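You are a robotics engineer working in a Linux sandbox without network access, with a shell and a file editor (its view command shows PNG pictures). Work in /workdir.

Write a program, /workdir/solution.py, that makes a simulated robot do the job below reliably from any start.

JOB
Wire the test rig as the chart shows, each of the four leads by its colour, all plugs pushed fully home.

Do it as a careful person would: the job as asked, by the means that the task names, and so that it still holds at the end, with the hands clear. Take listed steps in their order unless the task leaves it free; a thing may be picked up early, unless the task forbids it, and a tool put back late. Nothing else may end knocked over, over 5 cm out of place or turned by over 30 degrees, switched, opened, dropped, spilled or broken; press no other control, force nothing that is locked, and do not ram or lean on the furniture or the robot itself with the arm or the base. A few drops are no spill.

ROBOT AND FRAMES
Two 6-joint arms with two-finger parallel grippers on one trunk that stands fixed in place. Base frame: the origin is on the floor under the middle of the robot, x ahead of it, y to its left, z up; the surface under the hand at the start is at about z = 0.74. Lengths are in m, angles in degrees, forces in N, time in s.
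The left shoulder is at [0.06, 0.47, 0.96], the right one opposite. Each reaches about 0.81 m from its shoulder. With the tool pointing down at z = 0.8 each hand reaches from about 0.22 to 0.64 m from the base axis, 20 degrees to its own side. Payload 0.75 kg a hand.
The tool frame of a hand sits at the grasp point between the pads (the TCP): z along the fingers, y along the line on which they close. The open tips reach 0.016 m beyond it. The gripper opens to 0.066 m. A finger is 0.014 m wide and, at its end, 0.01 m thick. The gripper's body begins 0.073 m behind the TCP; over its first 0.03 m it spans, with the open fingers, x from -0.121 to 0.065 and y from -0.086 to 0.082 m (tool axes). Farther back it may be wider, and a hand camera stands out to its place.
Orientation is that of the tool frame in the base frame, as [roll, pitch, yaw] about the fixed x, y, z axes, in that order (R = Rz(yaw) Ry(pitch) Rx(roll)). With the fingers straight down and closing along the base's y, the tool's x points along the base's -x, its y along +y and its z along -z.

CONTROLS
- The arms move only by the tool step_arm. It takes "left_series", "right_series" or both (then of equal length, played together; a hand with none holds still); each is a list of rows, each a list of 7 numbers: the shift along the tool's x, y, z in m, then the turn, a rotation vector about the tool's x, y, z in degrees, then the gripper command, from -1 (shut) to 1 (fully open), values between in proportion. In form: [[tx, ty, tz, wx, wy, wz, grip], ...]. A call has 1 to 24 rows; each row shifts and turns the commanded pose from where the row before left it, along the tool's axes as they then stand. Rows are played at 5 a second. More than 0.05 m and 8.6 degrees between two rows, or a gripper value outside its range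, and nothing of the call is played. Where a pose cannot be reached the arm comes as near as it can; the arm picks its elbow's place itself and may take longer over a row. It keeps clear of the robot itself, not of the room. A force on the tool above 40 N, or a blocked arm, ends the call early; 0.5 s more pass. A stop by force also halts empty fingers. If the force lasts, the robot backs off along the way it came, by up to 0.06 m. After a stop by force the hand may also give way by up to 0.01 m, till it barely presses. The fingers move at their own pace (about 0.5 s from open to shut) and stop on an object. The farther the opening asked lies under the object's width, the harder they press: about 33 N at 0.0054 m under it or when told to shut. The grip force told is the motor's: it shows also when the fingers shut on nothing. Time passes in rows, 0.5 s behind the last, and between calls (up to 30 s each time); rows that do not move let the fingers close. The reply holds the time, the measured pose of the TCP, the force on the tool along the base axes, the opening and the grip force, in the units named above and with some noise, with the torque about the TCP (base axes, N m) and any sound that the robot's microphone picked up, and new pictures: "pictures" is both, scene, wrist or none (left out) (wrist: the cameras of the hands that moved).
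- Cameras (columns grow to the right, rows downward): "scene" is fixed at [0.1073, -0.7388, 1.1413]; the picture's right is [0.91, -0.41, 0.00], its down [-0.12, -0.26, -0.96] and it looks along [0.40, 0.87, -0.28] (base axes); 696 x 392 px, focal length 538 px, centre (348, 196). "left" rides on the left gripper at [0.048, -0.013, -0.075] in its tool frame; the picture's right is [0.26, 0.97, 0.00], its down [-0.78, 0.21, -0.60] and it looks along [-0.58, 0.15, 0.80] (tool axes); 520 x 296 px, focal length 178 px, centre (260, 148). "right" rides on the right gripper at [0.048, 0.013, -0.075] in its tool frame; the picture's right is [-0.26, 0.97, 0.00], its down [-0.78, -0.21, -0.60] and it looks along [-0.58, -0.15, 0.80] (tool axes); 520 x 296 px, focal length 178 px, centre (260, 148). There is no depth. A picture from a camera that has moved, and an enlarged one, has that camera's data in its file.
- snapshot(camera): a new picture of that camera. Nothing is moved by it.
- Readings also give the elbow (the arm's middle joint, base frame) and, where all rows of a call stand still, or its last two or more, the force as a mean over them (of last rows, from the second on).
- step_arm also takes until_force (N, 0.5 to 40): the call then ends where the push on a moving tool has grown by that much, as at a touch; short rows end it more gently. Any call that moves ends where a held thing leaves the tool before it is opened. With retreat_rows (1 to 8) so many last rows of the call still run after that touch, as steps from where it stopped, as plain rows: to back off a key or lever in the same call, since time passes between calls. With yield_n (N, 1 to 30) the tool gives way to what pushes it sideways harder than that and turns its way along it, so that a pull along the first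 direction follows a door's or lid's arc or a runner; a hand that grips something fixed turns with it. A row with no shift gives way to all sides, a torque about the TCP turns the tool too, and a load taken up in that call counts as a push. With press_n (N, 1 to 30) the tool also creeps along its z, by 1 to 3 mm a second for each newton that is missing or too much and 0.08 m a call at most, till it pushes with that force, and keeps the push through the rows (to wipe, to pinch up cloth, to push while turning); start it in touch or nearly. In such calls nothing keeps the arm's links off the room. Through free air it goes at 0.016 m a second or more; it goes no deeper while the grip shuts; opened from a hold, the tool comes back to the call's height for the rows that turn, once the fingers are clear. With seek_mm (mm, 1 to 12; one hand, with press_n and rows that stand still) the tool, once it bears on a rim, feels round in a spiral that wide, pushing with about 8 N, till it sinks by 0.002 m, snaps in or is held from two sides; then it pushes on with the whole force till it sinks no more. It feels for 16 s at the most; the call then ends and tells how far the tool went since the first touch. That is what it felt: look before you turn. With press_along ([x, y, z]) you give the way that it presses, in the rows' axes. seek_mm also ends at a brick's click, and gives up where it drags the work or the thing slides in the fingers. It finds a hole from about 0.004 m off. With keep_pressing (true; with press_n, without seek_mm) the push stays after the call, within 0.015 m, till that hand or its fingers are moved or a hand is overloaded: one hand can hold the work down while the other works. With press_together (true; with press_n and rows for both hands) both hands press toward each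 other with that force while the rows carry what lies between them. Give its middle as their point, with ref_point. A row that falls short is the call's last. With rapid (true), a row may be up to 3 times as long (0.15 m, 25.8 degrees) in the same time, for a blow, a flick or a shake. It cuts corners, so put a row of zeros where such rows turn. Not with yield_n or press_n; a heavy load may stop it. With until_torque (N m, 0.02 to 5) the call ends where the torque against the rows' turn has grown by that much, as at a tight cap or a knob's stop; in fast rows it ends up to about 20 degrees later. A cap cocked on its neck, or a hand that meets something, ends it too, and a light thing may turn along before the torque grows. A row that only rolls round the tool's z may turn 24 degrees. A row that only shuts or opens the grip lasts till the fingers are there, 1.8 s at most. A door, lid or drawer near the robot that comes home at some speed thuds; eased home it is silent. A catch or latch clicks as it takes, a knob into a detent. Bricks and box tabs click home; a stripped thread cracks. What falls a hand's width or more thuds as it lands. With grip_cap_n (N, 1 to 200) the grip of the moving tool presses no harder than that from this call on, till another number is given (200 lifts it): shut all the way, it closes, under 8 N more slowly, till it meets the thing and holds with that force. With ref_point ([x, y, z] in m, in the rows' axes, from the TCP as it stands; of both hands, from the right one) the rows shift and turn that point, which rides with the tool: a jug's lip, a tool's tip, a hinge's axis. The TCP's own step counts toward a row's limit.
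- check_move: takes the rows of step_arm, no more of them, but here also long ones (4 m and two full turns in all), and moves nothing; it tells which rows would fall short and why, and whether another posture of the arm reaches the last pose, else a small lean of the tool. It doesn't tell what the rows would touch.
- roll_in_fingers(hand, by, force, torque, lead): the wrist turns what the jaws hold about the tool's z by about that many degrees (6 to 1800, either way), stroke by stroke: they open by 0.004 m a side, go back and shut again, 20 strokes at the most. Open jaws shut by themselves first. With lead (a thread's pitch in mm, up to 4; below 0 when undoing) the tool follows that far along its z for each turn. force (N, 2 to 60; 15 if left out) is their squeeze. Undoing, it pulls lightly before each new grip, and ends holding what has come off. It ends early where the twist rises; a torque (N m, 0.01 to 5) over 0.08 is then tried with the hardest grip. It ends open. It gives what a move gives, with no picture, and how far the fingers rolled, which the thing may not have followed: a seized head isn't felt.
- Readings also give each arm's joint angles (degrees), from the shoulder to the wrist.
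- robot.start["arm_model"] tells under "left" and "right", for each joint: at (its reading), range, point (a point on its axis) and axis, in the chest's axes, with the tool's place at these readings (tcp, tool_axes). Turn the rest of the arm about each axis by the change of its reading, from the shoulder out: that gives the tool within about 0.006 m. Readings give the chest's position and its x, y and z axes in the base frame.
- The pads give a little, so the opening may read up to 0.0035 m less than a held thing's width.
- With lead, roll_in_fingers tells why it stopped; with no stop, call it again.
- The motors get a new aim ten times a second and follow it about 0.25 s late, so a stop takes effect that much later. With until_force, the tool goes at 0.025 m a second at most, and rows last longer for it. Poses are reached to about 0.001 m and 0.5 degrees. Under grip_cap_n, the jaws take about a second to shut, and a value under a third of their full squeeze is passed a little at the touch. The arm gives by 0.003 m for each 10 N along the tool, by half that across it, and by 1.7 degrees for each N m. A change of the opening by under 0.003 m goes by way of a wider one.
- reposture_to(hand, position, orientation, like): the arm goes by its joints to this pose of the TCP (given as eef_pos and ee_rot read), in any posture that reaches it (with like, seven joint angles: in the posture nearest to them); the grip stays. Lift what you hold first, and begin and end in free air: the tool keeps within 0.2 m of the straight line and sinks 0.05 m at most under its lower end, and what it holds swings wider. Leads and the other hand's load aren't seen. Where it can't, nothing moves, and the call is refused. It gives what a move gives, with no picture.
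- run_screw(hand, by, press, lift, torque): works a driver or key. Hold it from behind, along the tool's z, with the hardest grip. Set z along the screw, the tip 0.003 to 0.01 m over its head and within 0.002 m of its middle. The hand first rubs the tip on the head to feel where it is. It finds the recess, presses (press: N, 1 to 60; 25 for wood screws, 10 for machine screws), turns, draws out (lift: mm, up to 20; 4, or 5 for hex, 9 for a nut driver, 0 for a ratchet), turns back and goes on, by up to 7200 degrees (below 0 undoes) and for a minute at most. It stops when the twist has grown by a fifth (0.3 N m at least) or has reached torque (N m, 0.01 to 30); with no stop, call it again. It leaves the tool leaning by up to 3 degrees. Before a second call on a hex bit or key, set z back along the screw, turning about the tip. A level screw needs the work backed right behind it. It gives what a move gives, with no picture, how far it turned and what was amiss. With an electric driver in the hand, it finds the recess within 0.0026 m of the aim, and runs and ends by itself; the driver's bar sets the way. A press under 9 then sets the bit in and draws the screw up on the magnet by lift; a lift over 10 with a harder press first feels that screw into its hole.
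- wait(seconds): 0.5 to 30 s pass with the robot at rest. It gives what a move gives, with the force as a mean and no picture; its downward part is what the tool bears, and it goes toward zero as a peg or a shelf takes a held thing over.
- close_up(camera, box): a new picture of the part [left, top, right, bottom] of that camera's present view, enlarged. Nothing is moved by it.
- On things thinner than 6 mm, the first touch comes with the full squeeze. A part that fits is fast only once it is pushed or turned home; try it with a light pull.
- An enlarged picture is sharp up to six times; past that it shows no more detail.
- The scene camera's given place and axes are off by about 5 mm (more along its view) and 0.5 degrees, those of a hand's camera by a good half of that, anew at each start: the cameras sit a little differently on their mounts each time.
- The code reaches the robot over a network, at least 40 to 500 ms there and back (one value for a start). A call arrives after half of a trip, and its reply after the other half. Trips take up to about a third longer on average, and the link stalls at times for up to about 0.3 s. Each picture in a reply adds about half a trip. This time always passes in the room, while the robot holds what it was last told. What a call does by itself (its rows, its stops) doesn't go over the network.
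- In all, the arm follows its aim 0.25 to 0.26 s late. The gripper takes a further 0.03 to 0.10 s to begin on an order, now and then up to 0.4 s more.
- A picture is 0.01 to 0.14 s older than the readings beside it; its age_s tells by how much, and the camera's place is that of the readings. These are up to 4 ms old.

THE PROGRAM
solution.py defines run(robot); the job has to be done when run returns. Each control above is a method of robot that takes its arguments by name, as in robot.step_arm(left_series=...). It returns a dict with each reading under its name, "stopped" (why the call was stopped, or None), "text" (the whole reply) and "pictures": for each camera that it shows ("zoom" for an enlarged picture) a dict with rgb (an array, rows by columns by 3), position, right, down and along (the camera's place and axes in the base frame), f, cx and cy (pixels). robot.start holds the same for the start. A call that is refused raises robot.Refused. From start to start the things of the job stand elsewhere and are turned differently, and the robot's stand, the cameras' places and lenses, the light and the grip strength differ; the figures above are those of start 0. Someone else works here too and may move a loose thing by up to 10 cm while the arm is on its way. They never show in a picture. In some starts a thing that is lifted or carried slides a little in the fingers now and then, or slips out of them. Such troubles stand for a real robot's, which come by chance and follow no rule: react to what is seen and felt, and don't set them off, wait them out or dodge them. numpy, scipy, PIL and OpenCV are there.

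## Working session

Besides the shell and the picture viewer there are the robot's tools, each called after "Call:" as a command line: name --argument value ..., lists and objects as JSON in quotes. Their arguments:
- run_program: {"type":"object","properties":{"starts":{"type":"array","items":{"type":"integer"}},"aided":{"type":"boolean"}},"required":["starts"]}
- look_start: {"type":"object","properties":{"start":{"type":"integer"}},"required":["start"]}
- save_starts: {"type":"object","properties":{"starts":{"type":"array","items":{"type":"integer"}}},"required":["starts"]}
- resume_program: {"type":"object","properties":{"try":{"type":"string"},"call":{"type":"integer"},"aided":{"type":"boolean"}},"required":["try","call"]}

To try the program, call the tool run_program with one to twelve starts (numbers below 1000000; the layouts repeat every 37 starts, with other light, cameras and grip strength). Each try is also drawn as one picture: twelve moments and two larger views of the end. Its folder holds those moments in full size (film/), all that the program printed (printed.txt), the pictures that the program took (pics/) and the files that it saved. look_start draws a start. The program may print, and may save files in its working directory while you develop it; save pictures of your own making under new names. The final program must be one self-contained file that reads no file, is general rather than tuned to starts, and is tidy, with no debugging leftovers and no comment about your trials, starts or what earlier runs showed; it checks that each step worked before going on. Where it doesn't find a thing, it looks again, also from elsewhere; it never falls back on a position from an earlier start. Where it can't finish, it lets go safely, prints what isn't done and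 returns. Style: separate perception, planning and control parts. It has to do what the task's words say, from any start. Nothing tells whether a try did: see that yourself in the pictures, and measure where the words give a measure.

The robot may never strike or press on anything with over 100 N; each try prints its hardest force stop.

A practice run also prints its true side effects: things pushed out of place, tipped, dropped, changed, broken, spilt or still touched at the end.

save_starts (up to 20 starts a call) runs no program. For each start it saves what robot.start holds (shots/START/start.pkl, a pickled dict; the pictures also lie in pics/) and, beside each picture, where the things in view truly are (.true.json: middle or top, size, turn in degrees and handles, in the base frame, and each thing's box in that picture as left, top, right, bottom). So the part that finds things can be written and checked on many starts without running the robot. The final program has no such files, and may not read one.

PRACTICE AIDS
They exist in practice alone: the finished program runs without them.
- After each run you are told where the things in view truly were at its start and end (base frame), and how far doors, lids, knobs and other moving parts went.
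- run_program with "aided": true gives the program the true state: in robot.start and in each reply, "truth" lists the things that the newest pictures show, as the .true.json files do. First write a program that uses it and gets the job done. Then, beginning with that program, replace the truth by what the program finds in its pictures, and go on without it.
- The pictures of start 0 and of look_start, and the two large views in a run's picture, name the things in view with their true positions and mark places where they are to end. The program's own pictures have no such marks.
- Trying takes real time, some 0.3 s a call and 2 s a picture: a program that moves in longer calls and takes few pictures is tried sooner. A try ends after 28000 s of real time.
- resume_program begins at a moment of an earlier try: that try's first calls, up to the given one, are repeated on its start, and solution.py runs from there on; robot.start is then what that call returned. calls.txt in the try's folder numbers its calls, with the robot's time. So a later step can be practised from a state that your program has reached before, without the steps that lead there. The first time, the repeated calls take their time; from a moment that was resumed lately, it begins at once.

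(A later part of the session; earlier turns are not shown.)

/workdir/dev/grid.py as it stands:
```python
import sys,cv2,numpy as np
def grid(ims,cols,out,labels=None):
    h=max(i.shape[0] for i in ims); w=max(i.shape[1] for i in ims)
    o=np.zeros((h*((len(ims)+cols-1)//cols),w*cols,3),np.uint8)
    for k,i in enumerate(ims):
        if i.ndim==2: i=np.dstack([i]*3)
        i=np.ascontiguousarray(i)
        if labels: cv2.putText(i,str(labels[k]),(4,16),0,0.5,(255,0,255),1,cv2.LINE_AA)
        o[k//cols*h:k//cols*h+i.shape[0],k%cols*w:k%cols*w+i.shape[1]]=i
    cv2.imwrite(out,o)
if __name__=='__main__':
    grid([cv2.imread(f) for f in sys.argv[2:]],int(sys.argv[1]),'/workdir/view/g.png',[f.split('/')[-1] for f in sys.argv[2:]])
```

```bash
cd /workdir/dev/src; cat n_eye.py o_hand.py z_job.py
```

```text
# ======================================================================================
# Control: the camera on a hand
# ======================================================================================

class Eye:
    """Takes a hand's pictures and keeps its arm's calibration true by them."""

    def __init__(self, arm):
        picture = Picture(arm.robot.start["pictures"][arm.side])
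        self.arm, self.gains, self.located = arm, 1.0, False
        self.size, self.focal, self.centre = picture.size, picture.focal, picture.centre
        self.mount, self.mount_known = inverse(arm.reading) @ picture.given_pose, False
        self.find_mount(picture)

    @property
    def pose(self):
        return self.arm.pose @ self.mount

    def find_mount(self, picture):
        fit = fit_mount(picture, self.mount, self.arm.opening)
        if fit.share > 0.7:
            self.mount, self.mount_known = inverse(fit.pose), True

    def mask(self, picture, on_tool=(), in_rig=(), margin=0.012):
        solids = [carry(inverse(self.mount), solid) for solid in on_tool]
        picture.hide(solids + [carry(inverse(self.pose), solid) for solid in in_rig], margin)

    def close(self, point, zoom):
        """An enlarged picture round a point of the rig's frame."""
        point, half = carry(inverse(self.pose), point), self.size / zoom / 2
        middle = np.clip(point[:2] / point[2] * self.focal + self.centre, half, self.size - half)
        box = np.round(np.r_[middle - half, middle + half]).astype(int).tolist()
        return Picture(self.arm.call("close_up", camera=self.arm.side, box=box)["pictures"]["zoom"], self.gains)

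    def look(self, carried=()):
        """Take a picture and correct the arm's calibration by it. Returns whether the rig showed."""
        self.arm.play([self.arm.aim], pictures="wrist")
        picture = Picture(self.arm.reply["pictures"][self.arm.side], self.gains)
        if not self.mount_known and self.arm.opening > 0.05:
            self.find_mount(picture)
        self.mask(picture, finger_solids(self.arm.opening) + list(carried))
        found = self.located and self.locate(picture, False) or self.locate(picture, True)
        self.located |= found
        mat = mat_colour(picture, self.pose)
        if mat is not None:
            self.gains = self.gains * MAT / mat
        return found

    def locate(self, picture, search):
        arm, guess, start = self.arm, inverse(self.pose), None
        pivot = guess @ frame(arm.pose[:3, 3])
        if search:
            turns = grid(*[np.arange(-9, 9.1, 1.5) * DEG] * 3)
            poses = np.array([pivot @ frame(rotation=turn(vector)) @ inverse(pivot) @ guess for vector in turns])
            start = poses[edge_scores(picture, poses, RIG_MARKS, 2.5).argmax()]
        fit = fit_pose([picture], lambda *_: RIG_MARKS, pivot, guess, arm.calibration.uncertainty(arm.reading),
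                       (0.05, 0.04, 0.03, 0.02, 0.012, 0.007, 0.004), start)
        found = fit.share > 0.55 and fit.count > 50
        if found:
            arm.calibration.update(arm.reading, inverse(self.mount @ fit.pose), fit.covariance)
        return found

    def loose_plugs(self, picture, colours, plugged, near=None):
        self.mask(picture, finger_solids(self.arm.opening), obstacles(plugged), 0.006)
        return find_plugs(picture, self.pose, colours, near)

    def held_pose(self, plug):
        """The pose on the tool of a plug that was last known to be held as `plug`, or None."""
        picture = self.close((self.arm.pose @ plug.pose @ middle_of(plug.kind))[:3, 3], 3)
        nearer_finger = finger_solids(self.arm.opening)[int(self.mount[1, 3] < 0)::2]
        self.mask(picture, nearer_finger, margin=0.002)
        fits = [fit_held(picture, inverse(self.mount) @ plug.pose, plug.kind, plug.colour, False)]
        if fits[0].share < 0.85:
            fits.append(fit_held(picture, inverse(self.mount) @ plug.pose, plug.kind, plug.colour, True))
        best = max(fits, key=lambda fit: fit.share)
        return self.mount @ best.pose if best.share > 0.6 else None

    def gaps(self, names):
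        """How far the plugs in these neighbouring sockets stand out from home; None for an empty socket."""
        picture = self.close(np.mean([socket_pose(name)[:3, 3] for name in names], 0) - (0.015, 0, 0), 3)
        self.mask(picture, finger_solids(self.arm.opening), margin=0.004)
        return {name: fit_seated(picture, self.pose, name) for name in names}
# ======================================================================================
# Control: what a hand does with a plug
# ======================================================================================

class Hand:
    DOWN = np.array([0.0, 0.0, -1.0])
    # Where to aim, beside and above a socket's middle, in one try after another.
    AIMS = np.array([(0, 0), (0, 0), (0, 1), (0, -1), (1, 0), (-1, 0)]) * MM
    PUSHES = (16, 19, 21, 23, 23, 16)

    def __init__(self, robot, side):
        self.side, self.parked = side, False
        self.arm = Arm(robot, side)
        self.eye = Eye(self.arm)
        self.held, self.grip = None, None

    def go(self, target):
        """Move the empty hand there, over the devices and the leads."""
        self.parked, here = False, self.arm.pose
        ways = [raised(pose, TRAVEL_Z - pose[2, 3]) for pose in (here, target) if pose[2, 3] < TRAVEL_Z]
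        self.arm.travel(*ways, target, step=0.035)
        self.arm.settle()

    def park(self):
        if not self.parked:
            place = frame((0.33, 0.42 if self.side == "left" else -0.42, 1.0), tool_axes(0, 0))
            self.go(inverse(self.arm.calibration.rig) @ place)
            self.parked = True

    def look_down(self, x, y, height):
        self.rise()
        self.arm.ask_opening(FULL_OPENING)
        self.go(view_pose(self.arm, x, y, height))
        return self.eye.look()

    def rise(self):
        if self.arm.pose[2, 3] < TRAVEL_Z - 0.02:
            self.arm.travel(raised(self.arm.pose, TRAVEL_Z - self.arm.pose[2, 3]), step=0.02)

    def hover(self, plug, grip):
        """Go over a plug and look at the rig from there."""
        self.arm.ask_opening(SHAPES[plug.kind].width * MM + 0.02)
        self.go(hover_over(plug, grip))
        self.eye.look()

    def pick(self, plug, grip, on_mat=True):
        """Lower the fingers round a plug and shut them; on the mat, just above where they have felt it."""
        arm, width = self.arm, SHAPES[plug.kind].width * MM
        left, right = np.clip(np.array(plug.room) - 0.011, 0.0025, 0.004)
        target = levelled(plug.pose) @ moved(grip, (0, (left - right) / 2, 0))
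        arm.ask_opening(width + left + right)
        arm.travel(raised(target, 0.02), step=0.012)
        if on_mat:
            self.lower(raised(target, -0.003))
            target = raised(target, arm.pose[2, 3] - target[2, 3] + 0.001)
            if target[2, 3] - (plug.pose @ grip)[2, 3] > 0.008:
                raise Trouble("the fingers came down on something")
            for height in (0.009, 0.005):
                arm.travel(raised(target, height), step=0.006)
        self.lower(target)
        pose = inverse(arm.pose) @ plug.pose
        pose[1, 3] = 0
        arm.set_opening(0)
        self.held, self.grip = plug._replace(pose=pose), grip
        self.check_grip()

    def lower(self, target):
        """Creep down to a pose or until something bears the hand."""
        arm, tip = self.arm, frame((0, 0, 0.013))
        bearing = np.clip(arm.force[2], 2.5, 5) + 3.5
        for _ in range(20):
            miss = arm.miss(target, tip)
            height, aside = -miss[2], np.linalg.norm(miss[:2])
            if height < 0.0006 or arm.force[2] > bearing:
                return
            step = 0.8 * miss
            stride = 0.001 if aside > 0.002 and 0.01 < height < 0.017 else 0.004 if height > 0.01 else 0.0025
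            step[2] = -min(stride, height + 0.0001)
            arm.correct(step, line_weights(self.DOWN, 2, 0.6, 1.2), tip)

    def check_grip(self):
        if not -0.0036 < self.arm.opening - SHAPES[self.held.kind].width * MM < 0.0015:
            self.held = None
            raise Trouble("the plug is not in the fingers")

    def look_at_held(self, name):
        """Locate the rig and the plug in the fingers, and make sure that it can still be pushed home."""
        self.check_grip()
        if not self.eye.look([carry(self.held.pose, np.concatenate(PLUG_SOLIDS[self.held.kind]))]):
            raise Trouble("the rig does not show")
        pose = self.eye.held_pose(self.held)
        if pose is None:
            raise Trouble("the plug does not show in the fingers")
        self.held = self.held._replace(pose=pose)
        home = self.holding_at(socket_pose(name))
        if self.arm.margin(home) < -5 * DEG or not hand_is_clear(self.arm, home, self.arm.opening, DEVICE_SOLIDS, MM):
            raise Trouble("the plug has slid too far in the fingers")

    def holding_at(self, pose):
        """The tool pose that puts the held plug at `pose`."""
        return pose @ inverse(self.held.pose)

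    def carry_to(self, target):
        ways = [moved(pose, (min(CARRY_X - pose[0, 3], 0), 0, CARRY_Z - pose[2, 3])) for pose in (self.arm.pose, target)]
        self.arm.travel(*ways, target, step=0.015)
        self.check_grip()

    def approach(self, name, depth):
        """Where the held plug's tip is to be, from a socket's mouth, at each depth.

        The way follows the camera's line of sight, along which the pictures tell least.
        """
        tool = self.holding_at(socket_pose(name))
        sight = tool[:3, :3] @ (self.held.pose @ tip_of(self.held.kind) - self.eye.mount)[:3, 3]
        slope = np.maximum(sight[1:] / sight[0], -0.85)
        return np.r_[depth, slope * (depth if depth < 0 else depth / 2)]

    def glide(self, name, aim, goal):
        """Steer the held plug's tip toward a socket until it is `goal` deep or meets something."""
        arm, tip, drag = self.arm, self.held.pose @ tip_of(self.held.kind), 6.0
        mouth = self.holding_at(moved(before_socket(name, 0), (0, *aim)))
        way = unit(self.approach(name, -1)) * -1
        for _ in range(25):
            miss = arm.miss(mouth, tip)
            depth = -miss[0]
            if depth < -0.003:
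                drag = np.clip(-arm.force[0], drag, 11)
            if depth > goal or -arm.force[0] > drag + 7:
                return
            aside = miss[:3] + self.approach(name, depth)
            aside -= way * (aside @ way)
            stride = 0.004 if depth < -0.011 else 0.0007 if np.abs(aside).max() > 0.0008 and depth > -0.004 else 0.0016
            ahead = self.approach(name, depth + stride) - self.approach(name, depth)
            arm.correct(np.r_[0.8 * aside + ahead, 0.8 * miss[3:]], line_weights(way, 1.5, 0.3, 0.7), tip)

    def push_home(self, name):
        """Push the plug into a socket. True if it has snapped in and goes no deeper."""
        arm, home, done = self.arm, self.holding_at(socket_pose(name)), False
        miss, snapped = arm.miss(home, self.held.pose), False
        for newtons in self.PUSHES:
            arm.press(self.PUSHES[0] if snapped else newtons)
            before, miss = miss, arm.miss(home, self.held.pose)
            snapped, at_rest = "snap" in arm.sounds, before[0] - miss[0] < 0.001
            done = snapped and at_rest and miss[0] < 0.005
            entered = snapped or miss[0] < 0.6 * SHAPES[self.held.kind].nose * MM
            if done or not entered and (at_rest or np.abs(miss[1:3]).max() > 0.004):
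                break
        arm.ease_off()
        return done

    def insert(self, name):
        for count, aim in enumerate(self.AIMS):
            start = self.holding_at(moved(before_socket(name, 0), self.approach(name, -STANDOFF)))
            if count:
                self.arm.travel(start, step=0.008)
            else:
                self.carry_to(start)
            self.arm.sounds = ""
            for goal in (-0.006, 0.0025):
                self.look_at_held(name)
                self.glide(name, aim, goal)
            if self.push_home(name):
                return
            self.draw_back(name)
        raise Trouble("the plug does not go in")

    def draw_back(self, name):
        depth = -self.arm.miss(self.holding_at(before_socket(name, 0)), self.held.pose)[0]
        self.arm.travel(moved(self.arm.pose, (-max(depth, 0) - 0.012, 0, 0)), step=0.006)

    def lay_down(self, pose):
        self.carry_to(raised(pose @ self.grip, 0.02))
        self.lower(raised(pose @ self.grip, 0.003))
        self.held = None

    def let_go(self):
        """Open the fingers a little and lift them clear."""
        arm = self.arm
        if arm.force[2] > 6:
            arm.travel(raised(arm.pose, 0.003))
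        arm.set_opening(max(arm.opening, 0.009) + 0.01)
        self.held = None
        arm.travel(moved(arm.pose, (-0.005, 0, 0.03)), moved(arm.pose, (-0.01, 0, TRAVEL_Z - arm.pose[2, 3])), step=0.012)
# ======================================================================================
# The job
# ======================================================================================

class Job:
    """Keeps track of the plugs and works through the chart."""

    FIRST_VIEWS = [(-0.11, 0.16), (-0.11, -0.04), (-0.11, -0.23)]
    MORE_VIEWS = [(x, y) for x in (-0.06, -0.18) for y in (0.3, 0.17, 0.04, -0.09, -0.22, -0.35)]
    TRIES = 8
    ROUNDS = 5
    PLAY = 0.0012

    def __init__(self, robot):
        self.robot, self.rig, self.hands = robot, None, [Hand(robot, side) for side in HANDS]
        self.seen, self.missed, self.plugged, self.home, self.cleared = [], [], [], [], []
        self.failures, self.reseated = Counter(), Counter()

    @property
    def wanted(self):
        return [name for name in SOCKETS if name not in self.plugged and self.failures[name] < self.TRIES]

    def use(self, hand):
        for other in self.hands:
            if other is not hand:
                other.park()
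        return hand

    def hand_near(self, x, y):
        across = carry(self.rig, (x, y, 0))[1] + 0.08 * (self.hands[1].parked - self.hands[0].parked)
        return self.use(self.hands[int(across < 0)])

    def locate_rig(self):
        reply = self.robot.start
        for _ in range(4):
            self.rig = find_rig(Picture(reply["pictures"]["scene"]))
            if self.rig is not None:
                break
            self.use(None)
            reply = self.robot.snapshot(camera="scene")
        else:
            raise Trouble("the test rig does not show")
        for hand in self.hands:
            hand.arm.calibration.rig = self.rig

    def survey(self, x, y):
        """Look at the mat round a place and bring the list of loose plugs up to date."""
        hand = self.hand_near(x, y)
        hand.look_down(x, y, 0.2)
        picture = hand.eye.close((x - 0.01, y, 0), 2)
        colours = [colour for colour, names in CHART.items() if not set(names) <= set(self.plugged)]
        found = hand.eye.loose_plugs(picture, colours, self.plugged)
        self.seen = [plug for plug in self.seen if not in_view(picture, hand.eye.pose, plug)]
        self.note([plug for plug in found if sum(alike(plug, other) for other in self.missed) < 2])

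    def note(self, found):
        plugs, self.seen = sorted(found + self.seen, key=lambda plug: -plug.score), []
        for plug in plugs:
            loose = sum(name not in self.plugged and SOCKETS[name].kind == plug.kind for name in CHART[plug.colour])
            same = [other for other in self.seen if other.colour == plug.colour]
            if sum(other.kind == plug.kind for other in same) < loose and all(apart(plug, o) > 0.008 for o in same):
                self.seen.append(plug)

    def next_move(self):
        """What to do next; looks all over the mat while no plug is known."""
        for place in [None] + self.MORE_VIEWS:
            if place:
                self.attempt(None, self.survey, *place)
            move = choose_move(self.seen, self.wanted, self.plugged, self.failures, self.cleared)
            if move:
                return move
        return None

    def plan(self, hands, plug, name, aside):
        """A grasp, and the place where the plug is to be laid down if it does not go straight to its socket."""
        grasp = None if aside else plan_connection(hands, plug, name, self.plugged)
        plan = (grasp, None) if grasp else plan_relay(hands, self.hands, plug, name, self.seen, self.plugged)
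        if plan is None:
            raise Trouble("no hand reaches the plug")
        return plan

    def look_closer(self, hand, plug, grip):
        """The plug as it shows from just above."""
        hand.hover(plug, grip)
        found = hand.eye.loose_plugs(hand.eye.close(spine(plug)[3], 3), [plug.colour], self.plugged, plug)
        if not found or found[0].kind != plug.kind:
            self.missed.append(plug)
            raise Trouble("the plug is not where it was seen")
        return found[0]

    def connect(self, plug, name, aside):
        self.seen = [other for other in self.seen if other is not plug]
        self.cleared += [name] * aside
        grasp, _ = self.plan(self.hands, plug, name, aside)
        hand = self.use(grasp.hand)
        plug = self.look_closer(hand, plug, grasp.grip)
        grasp, place = self.plan([hand], plug, name, aside)
        try:
            hand.pick(plug, grasp.grip)
            if place is None:
                hand.insert(name)
                self.plugged.append(name)
            else:
                hand.lay_down(place)
                self.failures[name] += 0.5
        finally:
            self.free(hand, name)

    def free(self, hand, name):
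        """Leave the hand empty and clear; a plug that is not in its socket goes back on the mat."""
        try:
            if hand.held and name not in self.plugged:
                hand.check_grip()
                hand.draw_back(name)
                places = resting_places(hand.held._replace(pose=hand.arm.pose @ hand.held.pose), name, self.seen)
                hand.lay_down(max(places[:10], key=lambda place: hand.arm.margin(place.pose @ hand.grip) > 0).pose)
        finally:
            hand.let_go()

    def attempt(self, name, step, *arguments):
        try:
            step(*arguments)
        except Trouble as trouble:
            self.failures[name] += 1
            print(f"{name or 'Looking round'}: {trouble}")

    def connect_all(self):
        while self.wanted:
            move = self.next_move()
            if move is None:
                break
            plug, name, _ = move
            self.attempt(name, self.connect, *move)
            if self.wanted:
                others = [other for other in self.seen if other.colour == plug.colour]
                x, y, _ = spine(others[0] if others and name in self.plugged else plug)[6]
                self.seen = [other for other in self.seen if other.colour != plug.colour]
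                self.attempt(None, self.survey, np.clip(x, -0.14, -0.09), y)

    def reseat(self, name, out):
        """Take hold of a plug that may stand out of its socket, and push it home."""
        plug = Plug(COLOUR_OF[name], SOCKETS[name].kind, moved(socket_pose(name), (-out, 0, 0)))
        self.plugged.remove(name)
        grasp = plan_grasp(self.hands, plug, [socket_pose(name)], obstacles(self.plugged))
        if grasp is None:
            raise Trouble("no hand reaches the plug")
        hand = self.use(grasp.hand)
        hand.hover(plug._replace(pose=raised(plug.pose, -0.025)), grasp.grip)
        try:
            hand.pick(plug, grasp.grip, on_mat=False)
            self.plugged.append(name)
            self.reseated[name] += 1
            hand.push_home(name)
        finally:
            hand.let_go()

    def inspect(self):
        """Look at every socket, and push in each plug that is not seen to be home."""
        gaps = {}
        for device, (y, *_) in DEVICES.items():
            hand = self.hand_near(0, y * MM)
            hand.look_down(0.045, y * MM, 0.15)
            gaps.update(hand.eye.gaps([name for name, socket in SOCKETS.items() if socket.device == device]))
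        self.plugged = [name for name, out in gaps.items() if out is not None or name in self.plugged]
        self.home = [name for name in self.plugged if self.reseated[name] >= (1 if gaps[name] is None else 2)
                     or gaps[name] is not None and gaps[name] < self.PLAY]
        for name in [name for name in self.plugged if name not in self.home]:
            self.attempt(name, self.reseat, name, gaps[name] or 0.0)

    def work(self):
        self.locate_rig()
        for place in self.FIRST_VIEWS:
            self.attempt(None, self.survey, *place)
        for _ in range(self.ROUNDS):
            self.connect_all()
            self.attempt(None, self.inspect)
            if not self.wanted and self.home == self.plugged:
                break


def run(robot):
    job = Job(robot)
    try:
        job.work()
        job.use(None)
    except Trouble as trouble:
        print(f"Stopped: {trouble}")
    missing = [name for name in SOCKETS if name not in job.home]
    print("Not done: " + ", ".join(missing) if missing else "All eight plugs are home.")
```

```bash
cd /workdir; ps aux | grep python | head; cat dev/dump.py; cat dev/sets.py; cat dev/kit.py; cat dev/tracer.py; ls dev/sets
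```

```text
agent     5725  0.0  0.0   3528  2404 ?        S    11:35   0:00 xargs -P2 -n1 python dev/dump.py
agent     5846  0.0  0.0   4320  2652 ?        S    11:37   0:00 grep python
"""dump.py RUN : replay a run with its own solution and keep what the detectors were given"""
import sys,pickle,types,glob; sys.path.insert(0,'/workdir/dev')
import kit, numpy as np, cv2
run=sys.argv[1]; src=open(glob.glob(f'/workdir/runs/{run}')[0]+'/solution.py').read().split('import sys as _sys')[0]
S=types.ModuleType('S'); exec(src,S.__dict__)
R=kit.Replay(None,run,10**6); R.N=len(R.log)-1; out=[]
def pack(p): return dict(rgb=p.rgb.astype(np.float16),hidden=p.hidden.astype(np.uint8),focal=p.focal,centre=p.centre,size=p.size)
def hook(n):
    f=getattr(S,n)
    def g(p,*a):
        r=f(p,*a); args=[tuple(x) if isinstance(x,tuple) else x for x in a if not isinstance(x,dict)]
        out.append((n,R.i,pack(p),args,[tuple(q) for q in r] if n=='find_plugs' else tuple(r) if n=='fit_held' else r)); return r
    setattr(S,n,g)
hook("find_plugs")
try: S.run(R)
except SystemExit: pass
pickle.dump(out,open(f'/workdir/dev/sets/{run}.pkl','wb')); print(len(out))
import sys,pickle; sys.path.insert(0,'/workdir/dev')
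import numpy as np, cv2, build; build.build(); import sol as S
from grid import grid
np.set_printoptions(precision=1,suppress=True,linewidth=200)
def load(run,kind):
    for n,c,d,a,r in pickle.load(open(f'/workdir/dev/sets/{run}.pkl','rb')):
        if n!=kind: continue
        p=S.Picture.__new__(S.Picture); p.__dict__.update(d); p.rgb=p.rgb.astype(np.float32); p.hidden=p.hidden.astype(np.float32)
        yield c,p,a,r
def draw(p,items,tag):
    a=(255*(p.rgb.clip(0,255)/255)**.8).astype(np.uint8)[:,:,::-1].copy()
    for pose,pts,col in items:
        for u in p.project(S.carry(pose,pts)):
            if np.abs(u).max()<5000: cv2.circle(a,tuple(np.round((u-.5)*8).astype(int).tolist()),4,col,-1,cv2.LINE_AA,3)
    a=np.ascontiguousarray(a[::-1,::-1]); cv2.putText(a,tag,(4,16),0,.55,(255,0,255),1,cv2.LINE_AA); return cv2.resize(a,(520,296))
def outl(p,g,q): return (g@q.pose,S.joined([S.silhouette_marks(p,g@q.pose,s,S.ANY,pitch=2) for s in S.PLUG_SOLIDS[q.kind][:2]]).point,(255,0,0))
def fp(q): M=q.pose; return f'{q.colour[0]}{q.kind[0]}({M[0,3]*1e3:.1f},{M[1,3]*1e3:.1f},{S.heading(M)*57.3:.0f})s{q.score:.2f}'
import numpy as np, pickle, os, time, cv2
from scipy.spatial.transform import Rotation as Rot
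np.set_printoptions(precision=4,suppress=True,linewidth=170)
def rv(v): return Rot.from_rotvec(v).as_matrix()
def logR(R): return Rot.from_matrix(R).as_rotvec()
def T(R,p):
    M=np.eye(4); M[:3,:3]=R; M[:3,3]=p; return M
def inv(M): return T(M[:3,:3].T,-M[:3,:3].T@M[:3,3])
def pose(r,h): return T(Rot.from_euler('xyz',r[h+'_ee_rot'],degrees=True).as_matrix(),r[h+'_eef_pos'])
DOWN=np.diag([-1.,1,-1])
def ori(yaw,pitch,roll=0):
    return Rot.from_euler('z',yaw,degrees=True).as_matrix()@Rot.from_euler('x',roll,degrees=True).as_matrix()@Rot.from_euler('y',-pitch,degrees=True).as_matrix()@DOWN
def campose(p): return T(np.array([p['right'],p['down'],p['along']]).T,p['position'])
class Log:
    def __init__(s,robot):
        s.r=robot; s.start=robot.start; s.Refused=robot.Refused; s.f=open('log.pkl','wb'); s.n=0
        s._w('start',{},robot.start)
    def _w(s,n,k,r):
        r=dict(r); r['pictures']={c:{**p,'rgb':None,'png':cv2.imencode('.png',np.ascontiguousarray(p['rgb']))[1].tobytes()} for c,p in (r.get('pictures') or {}).items()}
        pickle.dump((n,k,r),s.f); s.f.flush()
    def __getattr__(s,n):
        def f(**k):
            r=getattr(s.r,n)(**k); s.n+=1; s._w(n,k,r); return r
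        return f
def readlog(d):
    out=[]
    with open(d+'/log.pkl','rb') as f:
        while True:
            try: n,k,r=pickle.load(f)
            except EOFError: break
            for p in r['pictures'].values(): p['rgb']=cv2.imdecode(np.frombuffer(p.pop('png'),np.uint8),1)
            out.append((n,k,r))
    return out
class Kin:
    def __init__(s,start,h):
        m=start['arm_model'][h]; i=[0,1,3,4,5,6]
        s.at=np.radians(np.array(m['at'])[i]); s.rng=np.radians(np.array(m['range'])[i])
        s.pt=np.array(m['point'])[i]+[0,0,0.96]; s.ax=np.array(m['axis'])[i]; s.ax/=np.linalg.norm(s.ax,axis=1)[:,None]
        s.T0=T(Rot.from_matrix(np.array(m['tool_axes']).T).as_matrix(),np.array(m['tcp'])+[0,0,0.96])
    def fk(s,q):
        M=np.eye(4); ax=[];pt=[]
        for j in range(6):
            ax.append(M[:3,:3]@s.ax[j]); pt.append(M[:3,:3]@s.pt[j]+M[:3,3])
            R=rv(s.ax[j]*(q[j]-s.at[j])); M=M@T(R,s.pt[j]-R@s.pt[j])
        M=M@s.T0; ax=np.array(ax); pt=np.array(pt)
        return M,np.vstack([np.cross(ax,M[:3,3]-pt).T,ax.T])
    def ik(s,M,q):
        q=np.array(q,float)
        for _ in range(40):
            F,J=s.fk(q); e=np.r_[M[:3,3]-F[:3,3],logR(M[:3,:3]@F[:3,:3].T)]
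            if np.abs(e).max()<1e-6: break
            d=np.linalg.solve(J.T@J+1e-5*np.eye(6),J.T@e); q+=d/max(1,np.abs(d).max()/0.3)
        return q,np.abs(e).max()
def joints(r,h): return np.radians(np.array(r[h+'_joint angles'])[[0,1,3,4,5,6]])
class Bot:
    def __init__(s,robot):
        s.r=Log(robot); s.last=robot.start; s.cmd={h:pose(robot.start,h) for h in('left','right')}; s.g={'left':1,'right':1}
    def rows(s,h,M,step=0.025,ang=6,g=None):
        M0=s.cmd[h]; g=s.g[h] if g is None else g
        w=logR(M0[:3,:3].T@M[:3,:3]); d=M[:3,3]-M0[:3,3]
        n=int(max(np.linalg.norm(d)/step,np.degrees(np.linalg.norm(w))/ang))+1
        rows=[];Rc=M0[:3,:3]
        for i in range(n):
            rows.append([float(x) for x in (*(Rc.T@d/n),*np.degrees(w/n),g)]); Rc=Rc@rv(w/n)
        return rows
    def go(s,h,M,g=None,hold=1,step=0.025,ang=6,**k):
        if g is not None: s.g[h]=g
        rows=s.rows(h,M,step,ang)+[[0,0,0,0,0,0,s.g[h]]]*hold
        k.setdefault('pictures','none')
        for i in range(0,len(rows),24):
            kk=dict(k)
            if i+24<len(rows): kk['pictures']='none'
            r=s.r.step_arm(**{h+'_series':rows[i:i+24]},**kk)
            if r['stopped']: print('STOP',r['stopped']); break
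        s.cmd[h]=M.copy(); s.last=r; return r
    def err(s,h,M):
        P=pose(s.last,h); return np.r_[(M[:3,3]-P[:3,3])*1000,np.degrees(logR(M[:3,:3]@P[:3,:3].T))]
    def zoom(s,cam,c,k):
        W,H=(696,392) if cam=='scene' else (520,296)
        w,h=W/k/2,H/k/2; x=min(max(c[0],w),W-w); y=min(max(c[1],h),H-h)
        return s.r.close_up(camera=cam,box=[round(x-w),round(y-h),round(x+w),round(y+h)])['pictures']['zoom']
def proj(p,X,C=None):
    C=campose(p) if C is None else C
    Y=(np.asarray(X)-C[:3,3])@C[:3,:3]; return Y[...,:2]/Y[...,2:]*p['f']+[p['cx'],p['cy']]
def angle_about(ax,a,b):
    a=a-ax*(a@ax); b=b-ax*(b@ax); return np.arctan2(ax@np.cross(a,b),a@b)
def aik(k,M):
    S=k.pt[1]; E0=k.pt[2]; W0=k.pt[4]; ax=k.ax
    W=M[:3,3]+M[:3,:3]@(k.T0[:3,:3].T@(W0-k.T0[:3,3]))
    l1=np.linalg.norm(E0-S); l2=np.linalg.norm(W0-E0); d=np.zeros(6)
    c=((W-S)@(W-S)-l1*l1-l2*l2)/(2*l1*l2)
    if abs(c)>1: return None
    d[0]=angle_about(ax[0],W0-S,W-S); R=rv(ax[0]*d[0])
    d[2]=np.arccos(c)-angle_about(ax[2],E0-S,W0-E0)
    d[1]=angle_about(ax[1],E0-S+rv(ax[2]*d[2])@(W0-E0),R.T@(W-S))
    R=(R@rv(ax[1]*d[1])@rv(ax[2]*d[2])).T@M[:3,:3]@k.T0[:3,:3].T
    z0=k.T0[:3,2]; z=R@z0; f=(W0-E0)/l2
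    d[3]=angle_about(ax[3],z0,z); d[4]=np.arccos(z@f)-np.arccos(z0@f)
    R=(rv(ax[3]*d[3])@rv(ax[4]*d[4])).T@R
    d[5]=angle_about(ax[5],ax[4],R@ax[4])
    return (k.at+d+np.pi)%(2*np.pi)-np.pi
class Replay:
    """serves the first n calls from an earlier log, then the live robot"""
    def __init__(s,robot,run,n,quiet=False):
        import glob
        s.log=readlog(glob.glob(f'/workdir/runs/{run}*')[0]); s.r=robot; s.start=s.log[0][2]; s.i=0; s.N=n; s.Refused=getattr(robot,'Refused',RuntimeError); s.quiet=quiet
    def __getattr__(s,n):
        def f(**k):
            s.i+=1
            if s.i>s.N:
                if s.r is None: raise SystemExit
                return getattr(s.r,n)(**k)
            ln,lk,r=s.log[s.i]
            same=ln==n and set(lk)==set(k) and all(np.shape(lk[a])==np.shape(k[a]) and (np.allclose(lk[a],k[a],atol=2e-4) if not isinstance(k[a],str) else lk[a]==k[a]) for a in k)
            if not same and not s.quiet: print('REPLAY differs',s.i,ln,n); s.quiet=True
            return r
        return f
"""dev wrapper: runs sol.run with a trace file and overlays"""
import sys,os; sys.path.insert(0,'/workdir/dev')
import numpy as np, cv2, kit
np.set_printoptions(precision=1,suppress=True,linewidth=220)
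U=np.r_[[1e3]*3,[57.3]*3]
def install(S,robot,pics=True):
    F=open('trace.txt','w'); os.makedirs('ov',exist_ok=True)
    def T(*a): print(f'c{robot.n}',*a,file=F,flush=True)
    def P(M): return f'({M[0,3]*1e3:.1f},{M[1,3]*1e3:.1f},{M[2,3]*1e3:.1f} y{S.heading(M)*57.3:.0f} p{-np.arcsin(M[2,0])*57.3:.1f} r{np.arctan2(M[2,1],M[2,2])*57.3:.0f})'
    def fmt(x):
        if isinstance(x,S.Plug): return f'{x.colour[0]}{x.kind[0]}{P(x.pose)} s{x.score:.2f} room{x.room[0]*1e3:.0f}/{x.room[1]*1e3:.0f}'
        if isinstance(x,S.Fit): return f'fit{P(x.pose)} {x.share:.2f} {x.count}'
        if isinstance(x,S.Hand): return x.side
        if isinstance(x,S.Grasp): return f'grasp {x.hand.side} lean{np.arcsin(x.grip[0,2])*57.3:.0f} back{-x.grip[0,3]*1e3:.0f} ease{x.ease*57.3:.0f}'
        if isinstance(x,np.ndarray): return P(x) if x.shape==(4,4) else str(x*1e3) if x.size<7 else '.'
        if isinstance(x,dict): return str({k:None if v is None else round(float(v)*1e3,1) for k,v in x.items()})
        if isinstance(x,(list,tuple)): return '['+', '.join(map(fmt,x))+']'
        if isinstance(x,(float,np.floating)): return f'{x:.4f}'
        if isinstance(x,(str,int,bool,np.bool_,type(None))): return str(x)
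        return '.'
    def wrap(o,n,pre=False,args=True):
        if not hasattr(o,n): return
        f=getattr(o,n)
        def g(*a,**k):
            if pre: T('>',n,*map(fmt,a))
            try: r=f(*a,**k)
            except S.Trouble as t: T('!!',n,t); raise
            if not pre or r is not None: T('=',n,*(map(fmt,a) if args and not pre else []),'->',fmt(r))
            return r
        setattr(o,n,g)
    for n in 'look_down pick insert glide push_home draw_back let_go lay_down lower'.split(): wrap(S.Hand,n,True)
    for n in 'reseat inspect'.split(): wrap(S.Job,n,True)
    for n in 'look_closer plan'.split(): wrap(S.Job,n,args=False)
    for n in 'held_pose gaps loose_plugs'.split(): wrap(S.Eye,n,args=False)
    for n in 'choose_move plan_relay'.split(): wrap(S,n,args=False)
    hands={}; cnt=[0]
    hi=S.Hand.__init__
    def init(s,*a): hi(s,*a); hands[s.side]=s; T('mount',s.side,s.eye.mount_known,s.eye.mount[:3,3]*1e3)
    S.Hand.__init__=init
    pl=S.Arm.play
    def play(s,aims,*a,**k):
        try: return pl(s,aims,*a,**k)
        finally: after(s,aims,k)
    def after(s,aims,k):
        h=hands[s.side]
        w='tip'+P(s.pose@h.held.pose@S.tip_of(h.held.kind)) if h.held else 'tcp'+P(s.pose@S.frame(rotation=S.FINGERS_DOWN))
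        extra={k:str(v)[:90] for k,v in s.reply.items() if not k.startswith(('left','right','chest','t','pictures','stops')) and v}
        T('  ',s.side[0],len(aims),w,'lead',(s.aim-s.reading)[:3,3]*1e3,'F',np.array(s.reply[s.side+'_contact_force']),f'o{s.opening*1e3:.1f} q{s.joints[3]*57.3:.0f}/{s.joints[4]*57.3:.0f}',extra or '',f"P{k['press_n']}" if 'press_n' in k else '')
    S.Arm.play=play
    def save(p,items,tag):
        if not pics: return
        a=(255*(p.rgb.clip(0,255)/255)**.8).astype(np.uint8)[:,:,::-1].copy()
        for pose,pts,col in items:
            for u in p.project(S.carry(pose,pts)):
                if np.abs(u).max()<5000: cv2.circle(a,tuple(np.round((u-.5)*8).astype(int).tolist()),4,col,-1,cv2.LINE_AA,3)
        a=np.ascontiguousarray(a[::-1,::-1]); cv2.putText(a,f'c{robot.n} {tag}',(4,16),0,.55,(255,0,255),1,cv2.LINE_AA)
        cnt[0]+=1; cv2.imwrite(f'ov/{robot.n:04d}_{cnt[0]:03d}{tag.split()[0]}.jpg',a,[1,92])
    fp=S.fit_pose
    def fit_pose(ps,model,*a,**k):
        f=fp(ps,model,*a,**k); who=sys._getframe(1).f_code.co_name
        if who=='locate': T('   loc',f'{f.share:.2f}',f.count,S.gap(S.inverse(f.pose),S.inverse(a[1]))*U)
        if who in('fit_held','fit_seated'): T('   '+who,f'{f.share:.2f}',f.count)
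        if who in('locate','fit_held','fit_seated'): save(ps[0],[(f.pose,model(ps[0],f.pose).point[::2],(255,0,255) if who!='locate' else (0,0,255))],f'{who} {f.share:.2f}')
        return f
    S.fit_pose=fit_pose
    fi=S.find_plugs
    def find_plugs(p,C,*a):
        r=fi(p,C,*a); g=S.inverse(C)
        save(p,[(g@q.pose,S.joined([S.silhouette_marks(p,g@q.pose,s,S.ANY,pitch=2) for s in S.PLUG_SOLIDS[q.kind][:2]]).point,(255,0,0)) for q in r],'find '+' '.join(f'{q.colour[0]}{q.kind[0]}{q.score:.2f}' for q in r)); return r
    S.find_plugs=find_plugs
    return T
def traced(S,robot):
    robot=kit.Log(robot); install(S,robot); S.run(robot)
018_start0.pkl
018_start2.pkl
022_start2.pkl
```

```bash
cd /workdir; grep -v '^c[0-9]*    [lr] ' runs/022_start7/trace.txt | grep -v '   loc\|fit_held\|held_pose\|> glide\|> lower\|> let_go' | cut -c1-260 | head -80; cat runs/022_start7/printed.txt; cat dev/ov.py
```

```text
c0 mount left True [ 45.9 -12.3 -75.3]
c0 mount right True [ 46.5  12.  -73.8]
c1 > look_down left -0.1100 0.1600 0.2000
c3 = look_down -> True
c4 = loose_plugs -> [rb(-41.9,181.6,4.5 y-23 p0.2 r-0) s0.98 room20/20, rb(-16.9,240.4,4.6 y-23 p0.2 r-0) s0.97 room20/20, bb(-29.4,109.7,4.6 y-8 p0.1 r-0) s1.00 room20/20, bb(-38.6,45.9,4.5 y-9 p0.2 r-0) s1.00 room20/20]
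c4 > look_down left -0.1100 -0.0400 0.2000
c6 = look_down -> True
c7 = loose_plugs -> [rb(-38.6,182.6,4.6 y-24 p0.2 r0) s0.66 room20/20, bb(-28.9,111.2,4.6 y-10 p0.1 r-0) s1.00 room20/20, bb(-38.3,47.6,4.5 y-10 p0.2 r-0) s0.99 room20/20, ww(-19.3,-118.8,4.0 y9 p-0.1 r-0) s0.90 room20/20, on(-152.4,-197.9,3.3 y-23 p0.1 r0) s1
c7 > look_down left -0.1100 -0.2300 0.2000
c9 = look_down -> True
c10 = loose_plugs -> [ww(-20.2,-114.7,4.0 y12 p0.0 r-0) s0.98 room20/20, wn(-9.2,-178.6,3.3 y12 p0.0 r0) s0.75 room20/20, on(-152.3,-192.8,3.3 y-23 p0.1 r0) s1.00 room20/19, ow(-127.2,-133.0,4.0 y-24 p0.1 r0) s0.85 room20/20]
c10 = choose_move -> [on(-152.3,-192.8,3.3 y-23 p0.1 r0) s1.00 room20/19, PHONE PORT, False]
c10 = plan -> [grasp right lean25 back19 ease11, None]
c14 = loose_plugs -> [on(-149.7,-193.4,2.9 y-24 p0.3 r-0) s0.98 room20/18]
c14 = look_closer -> on(-149.7,-193.4,2.9 y-24 p0.3 r-0) s0.98 room20/18
c14 = plan -> [grasp right lean25 back19 ease12, None]
c14 > pick right on(-149.7,-193.4,2.9 y-24 p0.3 r-0) s0.98 room20/18 (-19.0,0.0,14.1 y180 p25.0 r180)
c29 > insert right PHONE PORT
c50 > push_home right PHONE PORT
c53 = push_home -> True
c55 > look_down right -0.1381 -0.1283 0.2000
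c57 = look_down -> True
c58 = loose_plugs -> [wn(-26.0,-122.4,3.4 y43 p0.1 r-0) s0.90 room20/20, wn(-11.8,-176.4,3.2 y50 p-0.0 r0) s0.70 room20/20, ow(-115.7,-118.6,4.0 y50 p0.1 r0) s1.00 room20/20]
c58 = choose_move -> [bb(-38.3,47.6,4.5 y-10 p0.2 r-0) s0.99 room20/20, DC SUPPLY -, False]
c58 = plan -> [grasp left lean20 back19 ease10, None]
c62 = loose_plugs -> [bb(-38.0,46.6,4.6 y-9 p0.4 r-2) s0.99 room20/20]
c62 = look_closer -> bb(-38.0,46.6,4.6 y-9 p0.4 r-2) s0.99 room20/20
c62 = plan -> [grasp left lean20 back19 ease11, None]
c62 > pick left bb(-38.0,46.6,4.6 y-9 p0.4 r-2) s0.99 room20/20 (-19.0,0.0,12.8 y180 p20.0 r180)
c75 > insert left DC SUPPLY -
c94 > push_home left DC SUPPLY -
c98 = push_home -> True
c101 > look_down left -0.0900 0.1134 0.2000
c103 = look_down -> True
c104 = loose_plugs -> [rb(-16.5,240.3,4.5 y-23 p0.2 r-1) s0.99 room20/20, rb(-41.8,181.9,4.5 y-23 p0.2 r-0) s0.98 room20/20, bb(-28.9,112.4,4.6 y4 p0.2 r-0) s1.00 room20/20]
c104 = choose_move -> [bb(-28.9,112.4,4.6 y4 p0.2 r-0) s1.00 room20/20, BOOT JIG -, False]
c104 = plan -> [grasp left lean25 back19 ease12, None]
c107 = loose_plugs -> [bb(-27.9,112.5,4.6 y4 p0.4 r-2) s1.00 room20/20]
c107 = look_closer -> bb(-27.9,112.5,4.6 y4 p0.4 r-2) s1.00 room20/20
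c107 = plan -> [grasp left lean25 back19 ease12, None]
c107 > pick left bb(-27.9,112.5,4.6 y4 p0.4 r-2) s1.00 room20/20 (-19.0,0.0,12.8 y180 p25.0 r180)
c120 > insert left BOOT JIG -
c137 > push_home left BOOT JIG -
c142 = push_home -> True
c145 > look_down left -0.0900 0.1115 0.2000
c147 = look_down -> True
c148 = loose_plugs -> [rb(-16.4,240.1,4.5 y-23 p0.2 r-1) s0.98 room20/20, rb(-42.0,181.5,4.5 y-23 p0.2 r-0) s0.98 room20/20]
c148 = choose_move -> [rb(-42.0,181.5,4.5 y-23 p0.2 r-0) s0.98 room20/20, DC SUPPLY +, False]
c148 = plan -> [grasp left lean10 back19 ease10, None]
c151 = loose_plugs -> [rb(-42.0,180.5,4.8 y-24 p-0.0 r-2) s1.00 room2/20]
c151 = look_closer -> rb(-42.0,180.5,4.8 y-24 p-0.0 r-2) s1.00 room2/20
c151 = plan -> [grasp left lean10 back19 ease10, None]
c151 > pick left rb(-42.0,180.5,4.8 y-24 p-0.0 r-2) s1.00 room2/20 (-19.0,0.0,12.3 y180 p10.0 r180)
c164 > insert left DC SUPPLY +
c180 > push_home left DC SUPPLY +
c184 = push_home -> True
c187 > look_down left -0.0900 0.2451 0.2000
c189 = look_down -> True
c190 = loose_plugs -> [rb(-16.1,247.3,4.6 y31 p0.1 r0) s0.96 room20/20]
c190 = choose_move -> [rb(-16.1,247.3,4.6 y31 p0.1 r0) s0.96 room20/20, BOOT JIG +, False]
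c190 = plan -> [grasp left lean20 back19 ease11, None]
c193 = loose_plugs -> [rb(-14.8,247.5,4.7 y30 p0.2 r-1) s1.00 room20/20]
c193 = look_closer -> rb(-14.8,247.5,4.7 y30 p0.2 r-1) s1.00 room20/20
c193 = plan -> [grasp left lean20 back19 ease11, None]
c193 > pick left rb(-14.8,247.5,4.7 y30 p0.2 r-1) s1.00 room20/20 (-19.0,0.0,12.8 y180 p20.0 r180)
c207 > insert left BOOT JIG +
c225 > push_home left BOOT JIG +
c229 = push_home -> True
c232 > look_down left -0.0900 0.2408 0.2000
c234 = look_down -> True
c235 = loose_plugs -> []
c235 = choose_move -> [ow(-115.7,-118.6,4.0 y50 p0.1 r0) s1.00 room20/20, METER OUT, False]
c235 = plan -> [grasp right lean30 back19 ease9, None]
c239 = loose_plugs -> [ow(-115.7,-117.3,3.9 y50 p-0.1 r0) s1.00 room20/20]
c239 = look_closer -> ow(-115.7,-117.3,3.9 y50 p-0.1 r0) s1.00 room20/20
c239 = plan -> [grasp right lean30 back19 ease10, None]
c239 > pick right ow(-115.7,-117.3,3.9 y50 p-0.1 r0) s1.00 room20/20 (-19.0,0.0,13.3 y180 p30.0 r180)
c260 > insert right METER OUT
c277 > push_home right METER OUT
c280 = push_home -> True
METER IN: no hand reaches the plug
DC SUPPLY USB: no hand reaches the plug
DC SUPPLY USB: no hand reaches the plug
DC SUPPLY USB: no hand reaches the plug
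DC SUPPLY USB: no hand reaches the plug
DC SUPPLY USB: no hand reaches the plug
DC SUPPLY USB: no hand reaches the plug
DC SUPPLY USB: no hand reaches the plug
METER IN: no hand reaches the plug
METER IN: no hand reaches the plug
METER IN: no hand reaches the plug
METER IN: no hand reaches the plug
DC SUPPLY USB: no hand reaches the plug
METER IN: no hand reaches the plug
METER IN: no hand reaches the plug
METER IN: no hand reaches the plug
Not done: DC SUPPLY USB, METER IN
"""ov.py RUNGLOB first last [tag] [cols]"""
import sys,glob,cv2; sys.path.insert(0,'/workdir/dev'); from grid import grid
d=glob.glob(f'/workdir/runs/{sys.argv[1]}')[0]; a,b=int(sys.argv[2]),int(sys.argv[3]); tag=sys.argv[4] if len(sys.argv)>4 else ''
fs=[f for f in sorted(glob.glob(d+'/ov/*.jpg')) if a<=int(f.split('/')[-1][:4])<=b and any(t in f.split('/')[-1] for t in tag.split(','))]
print(len(fs)); grid([cv2.resize(cv2.imread(f),(520,296)) for f in fs[:24]],int(sys.argv[5]) if len(sys.argv)>5 else 4,'/workdir/view/g.png')
```

```bash
cd /workdir; python dev/ov.py '022_start7' 1 300 find 3
```

```text
20
```

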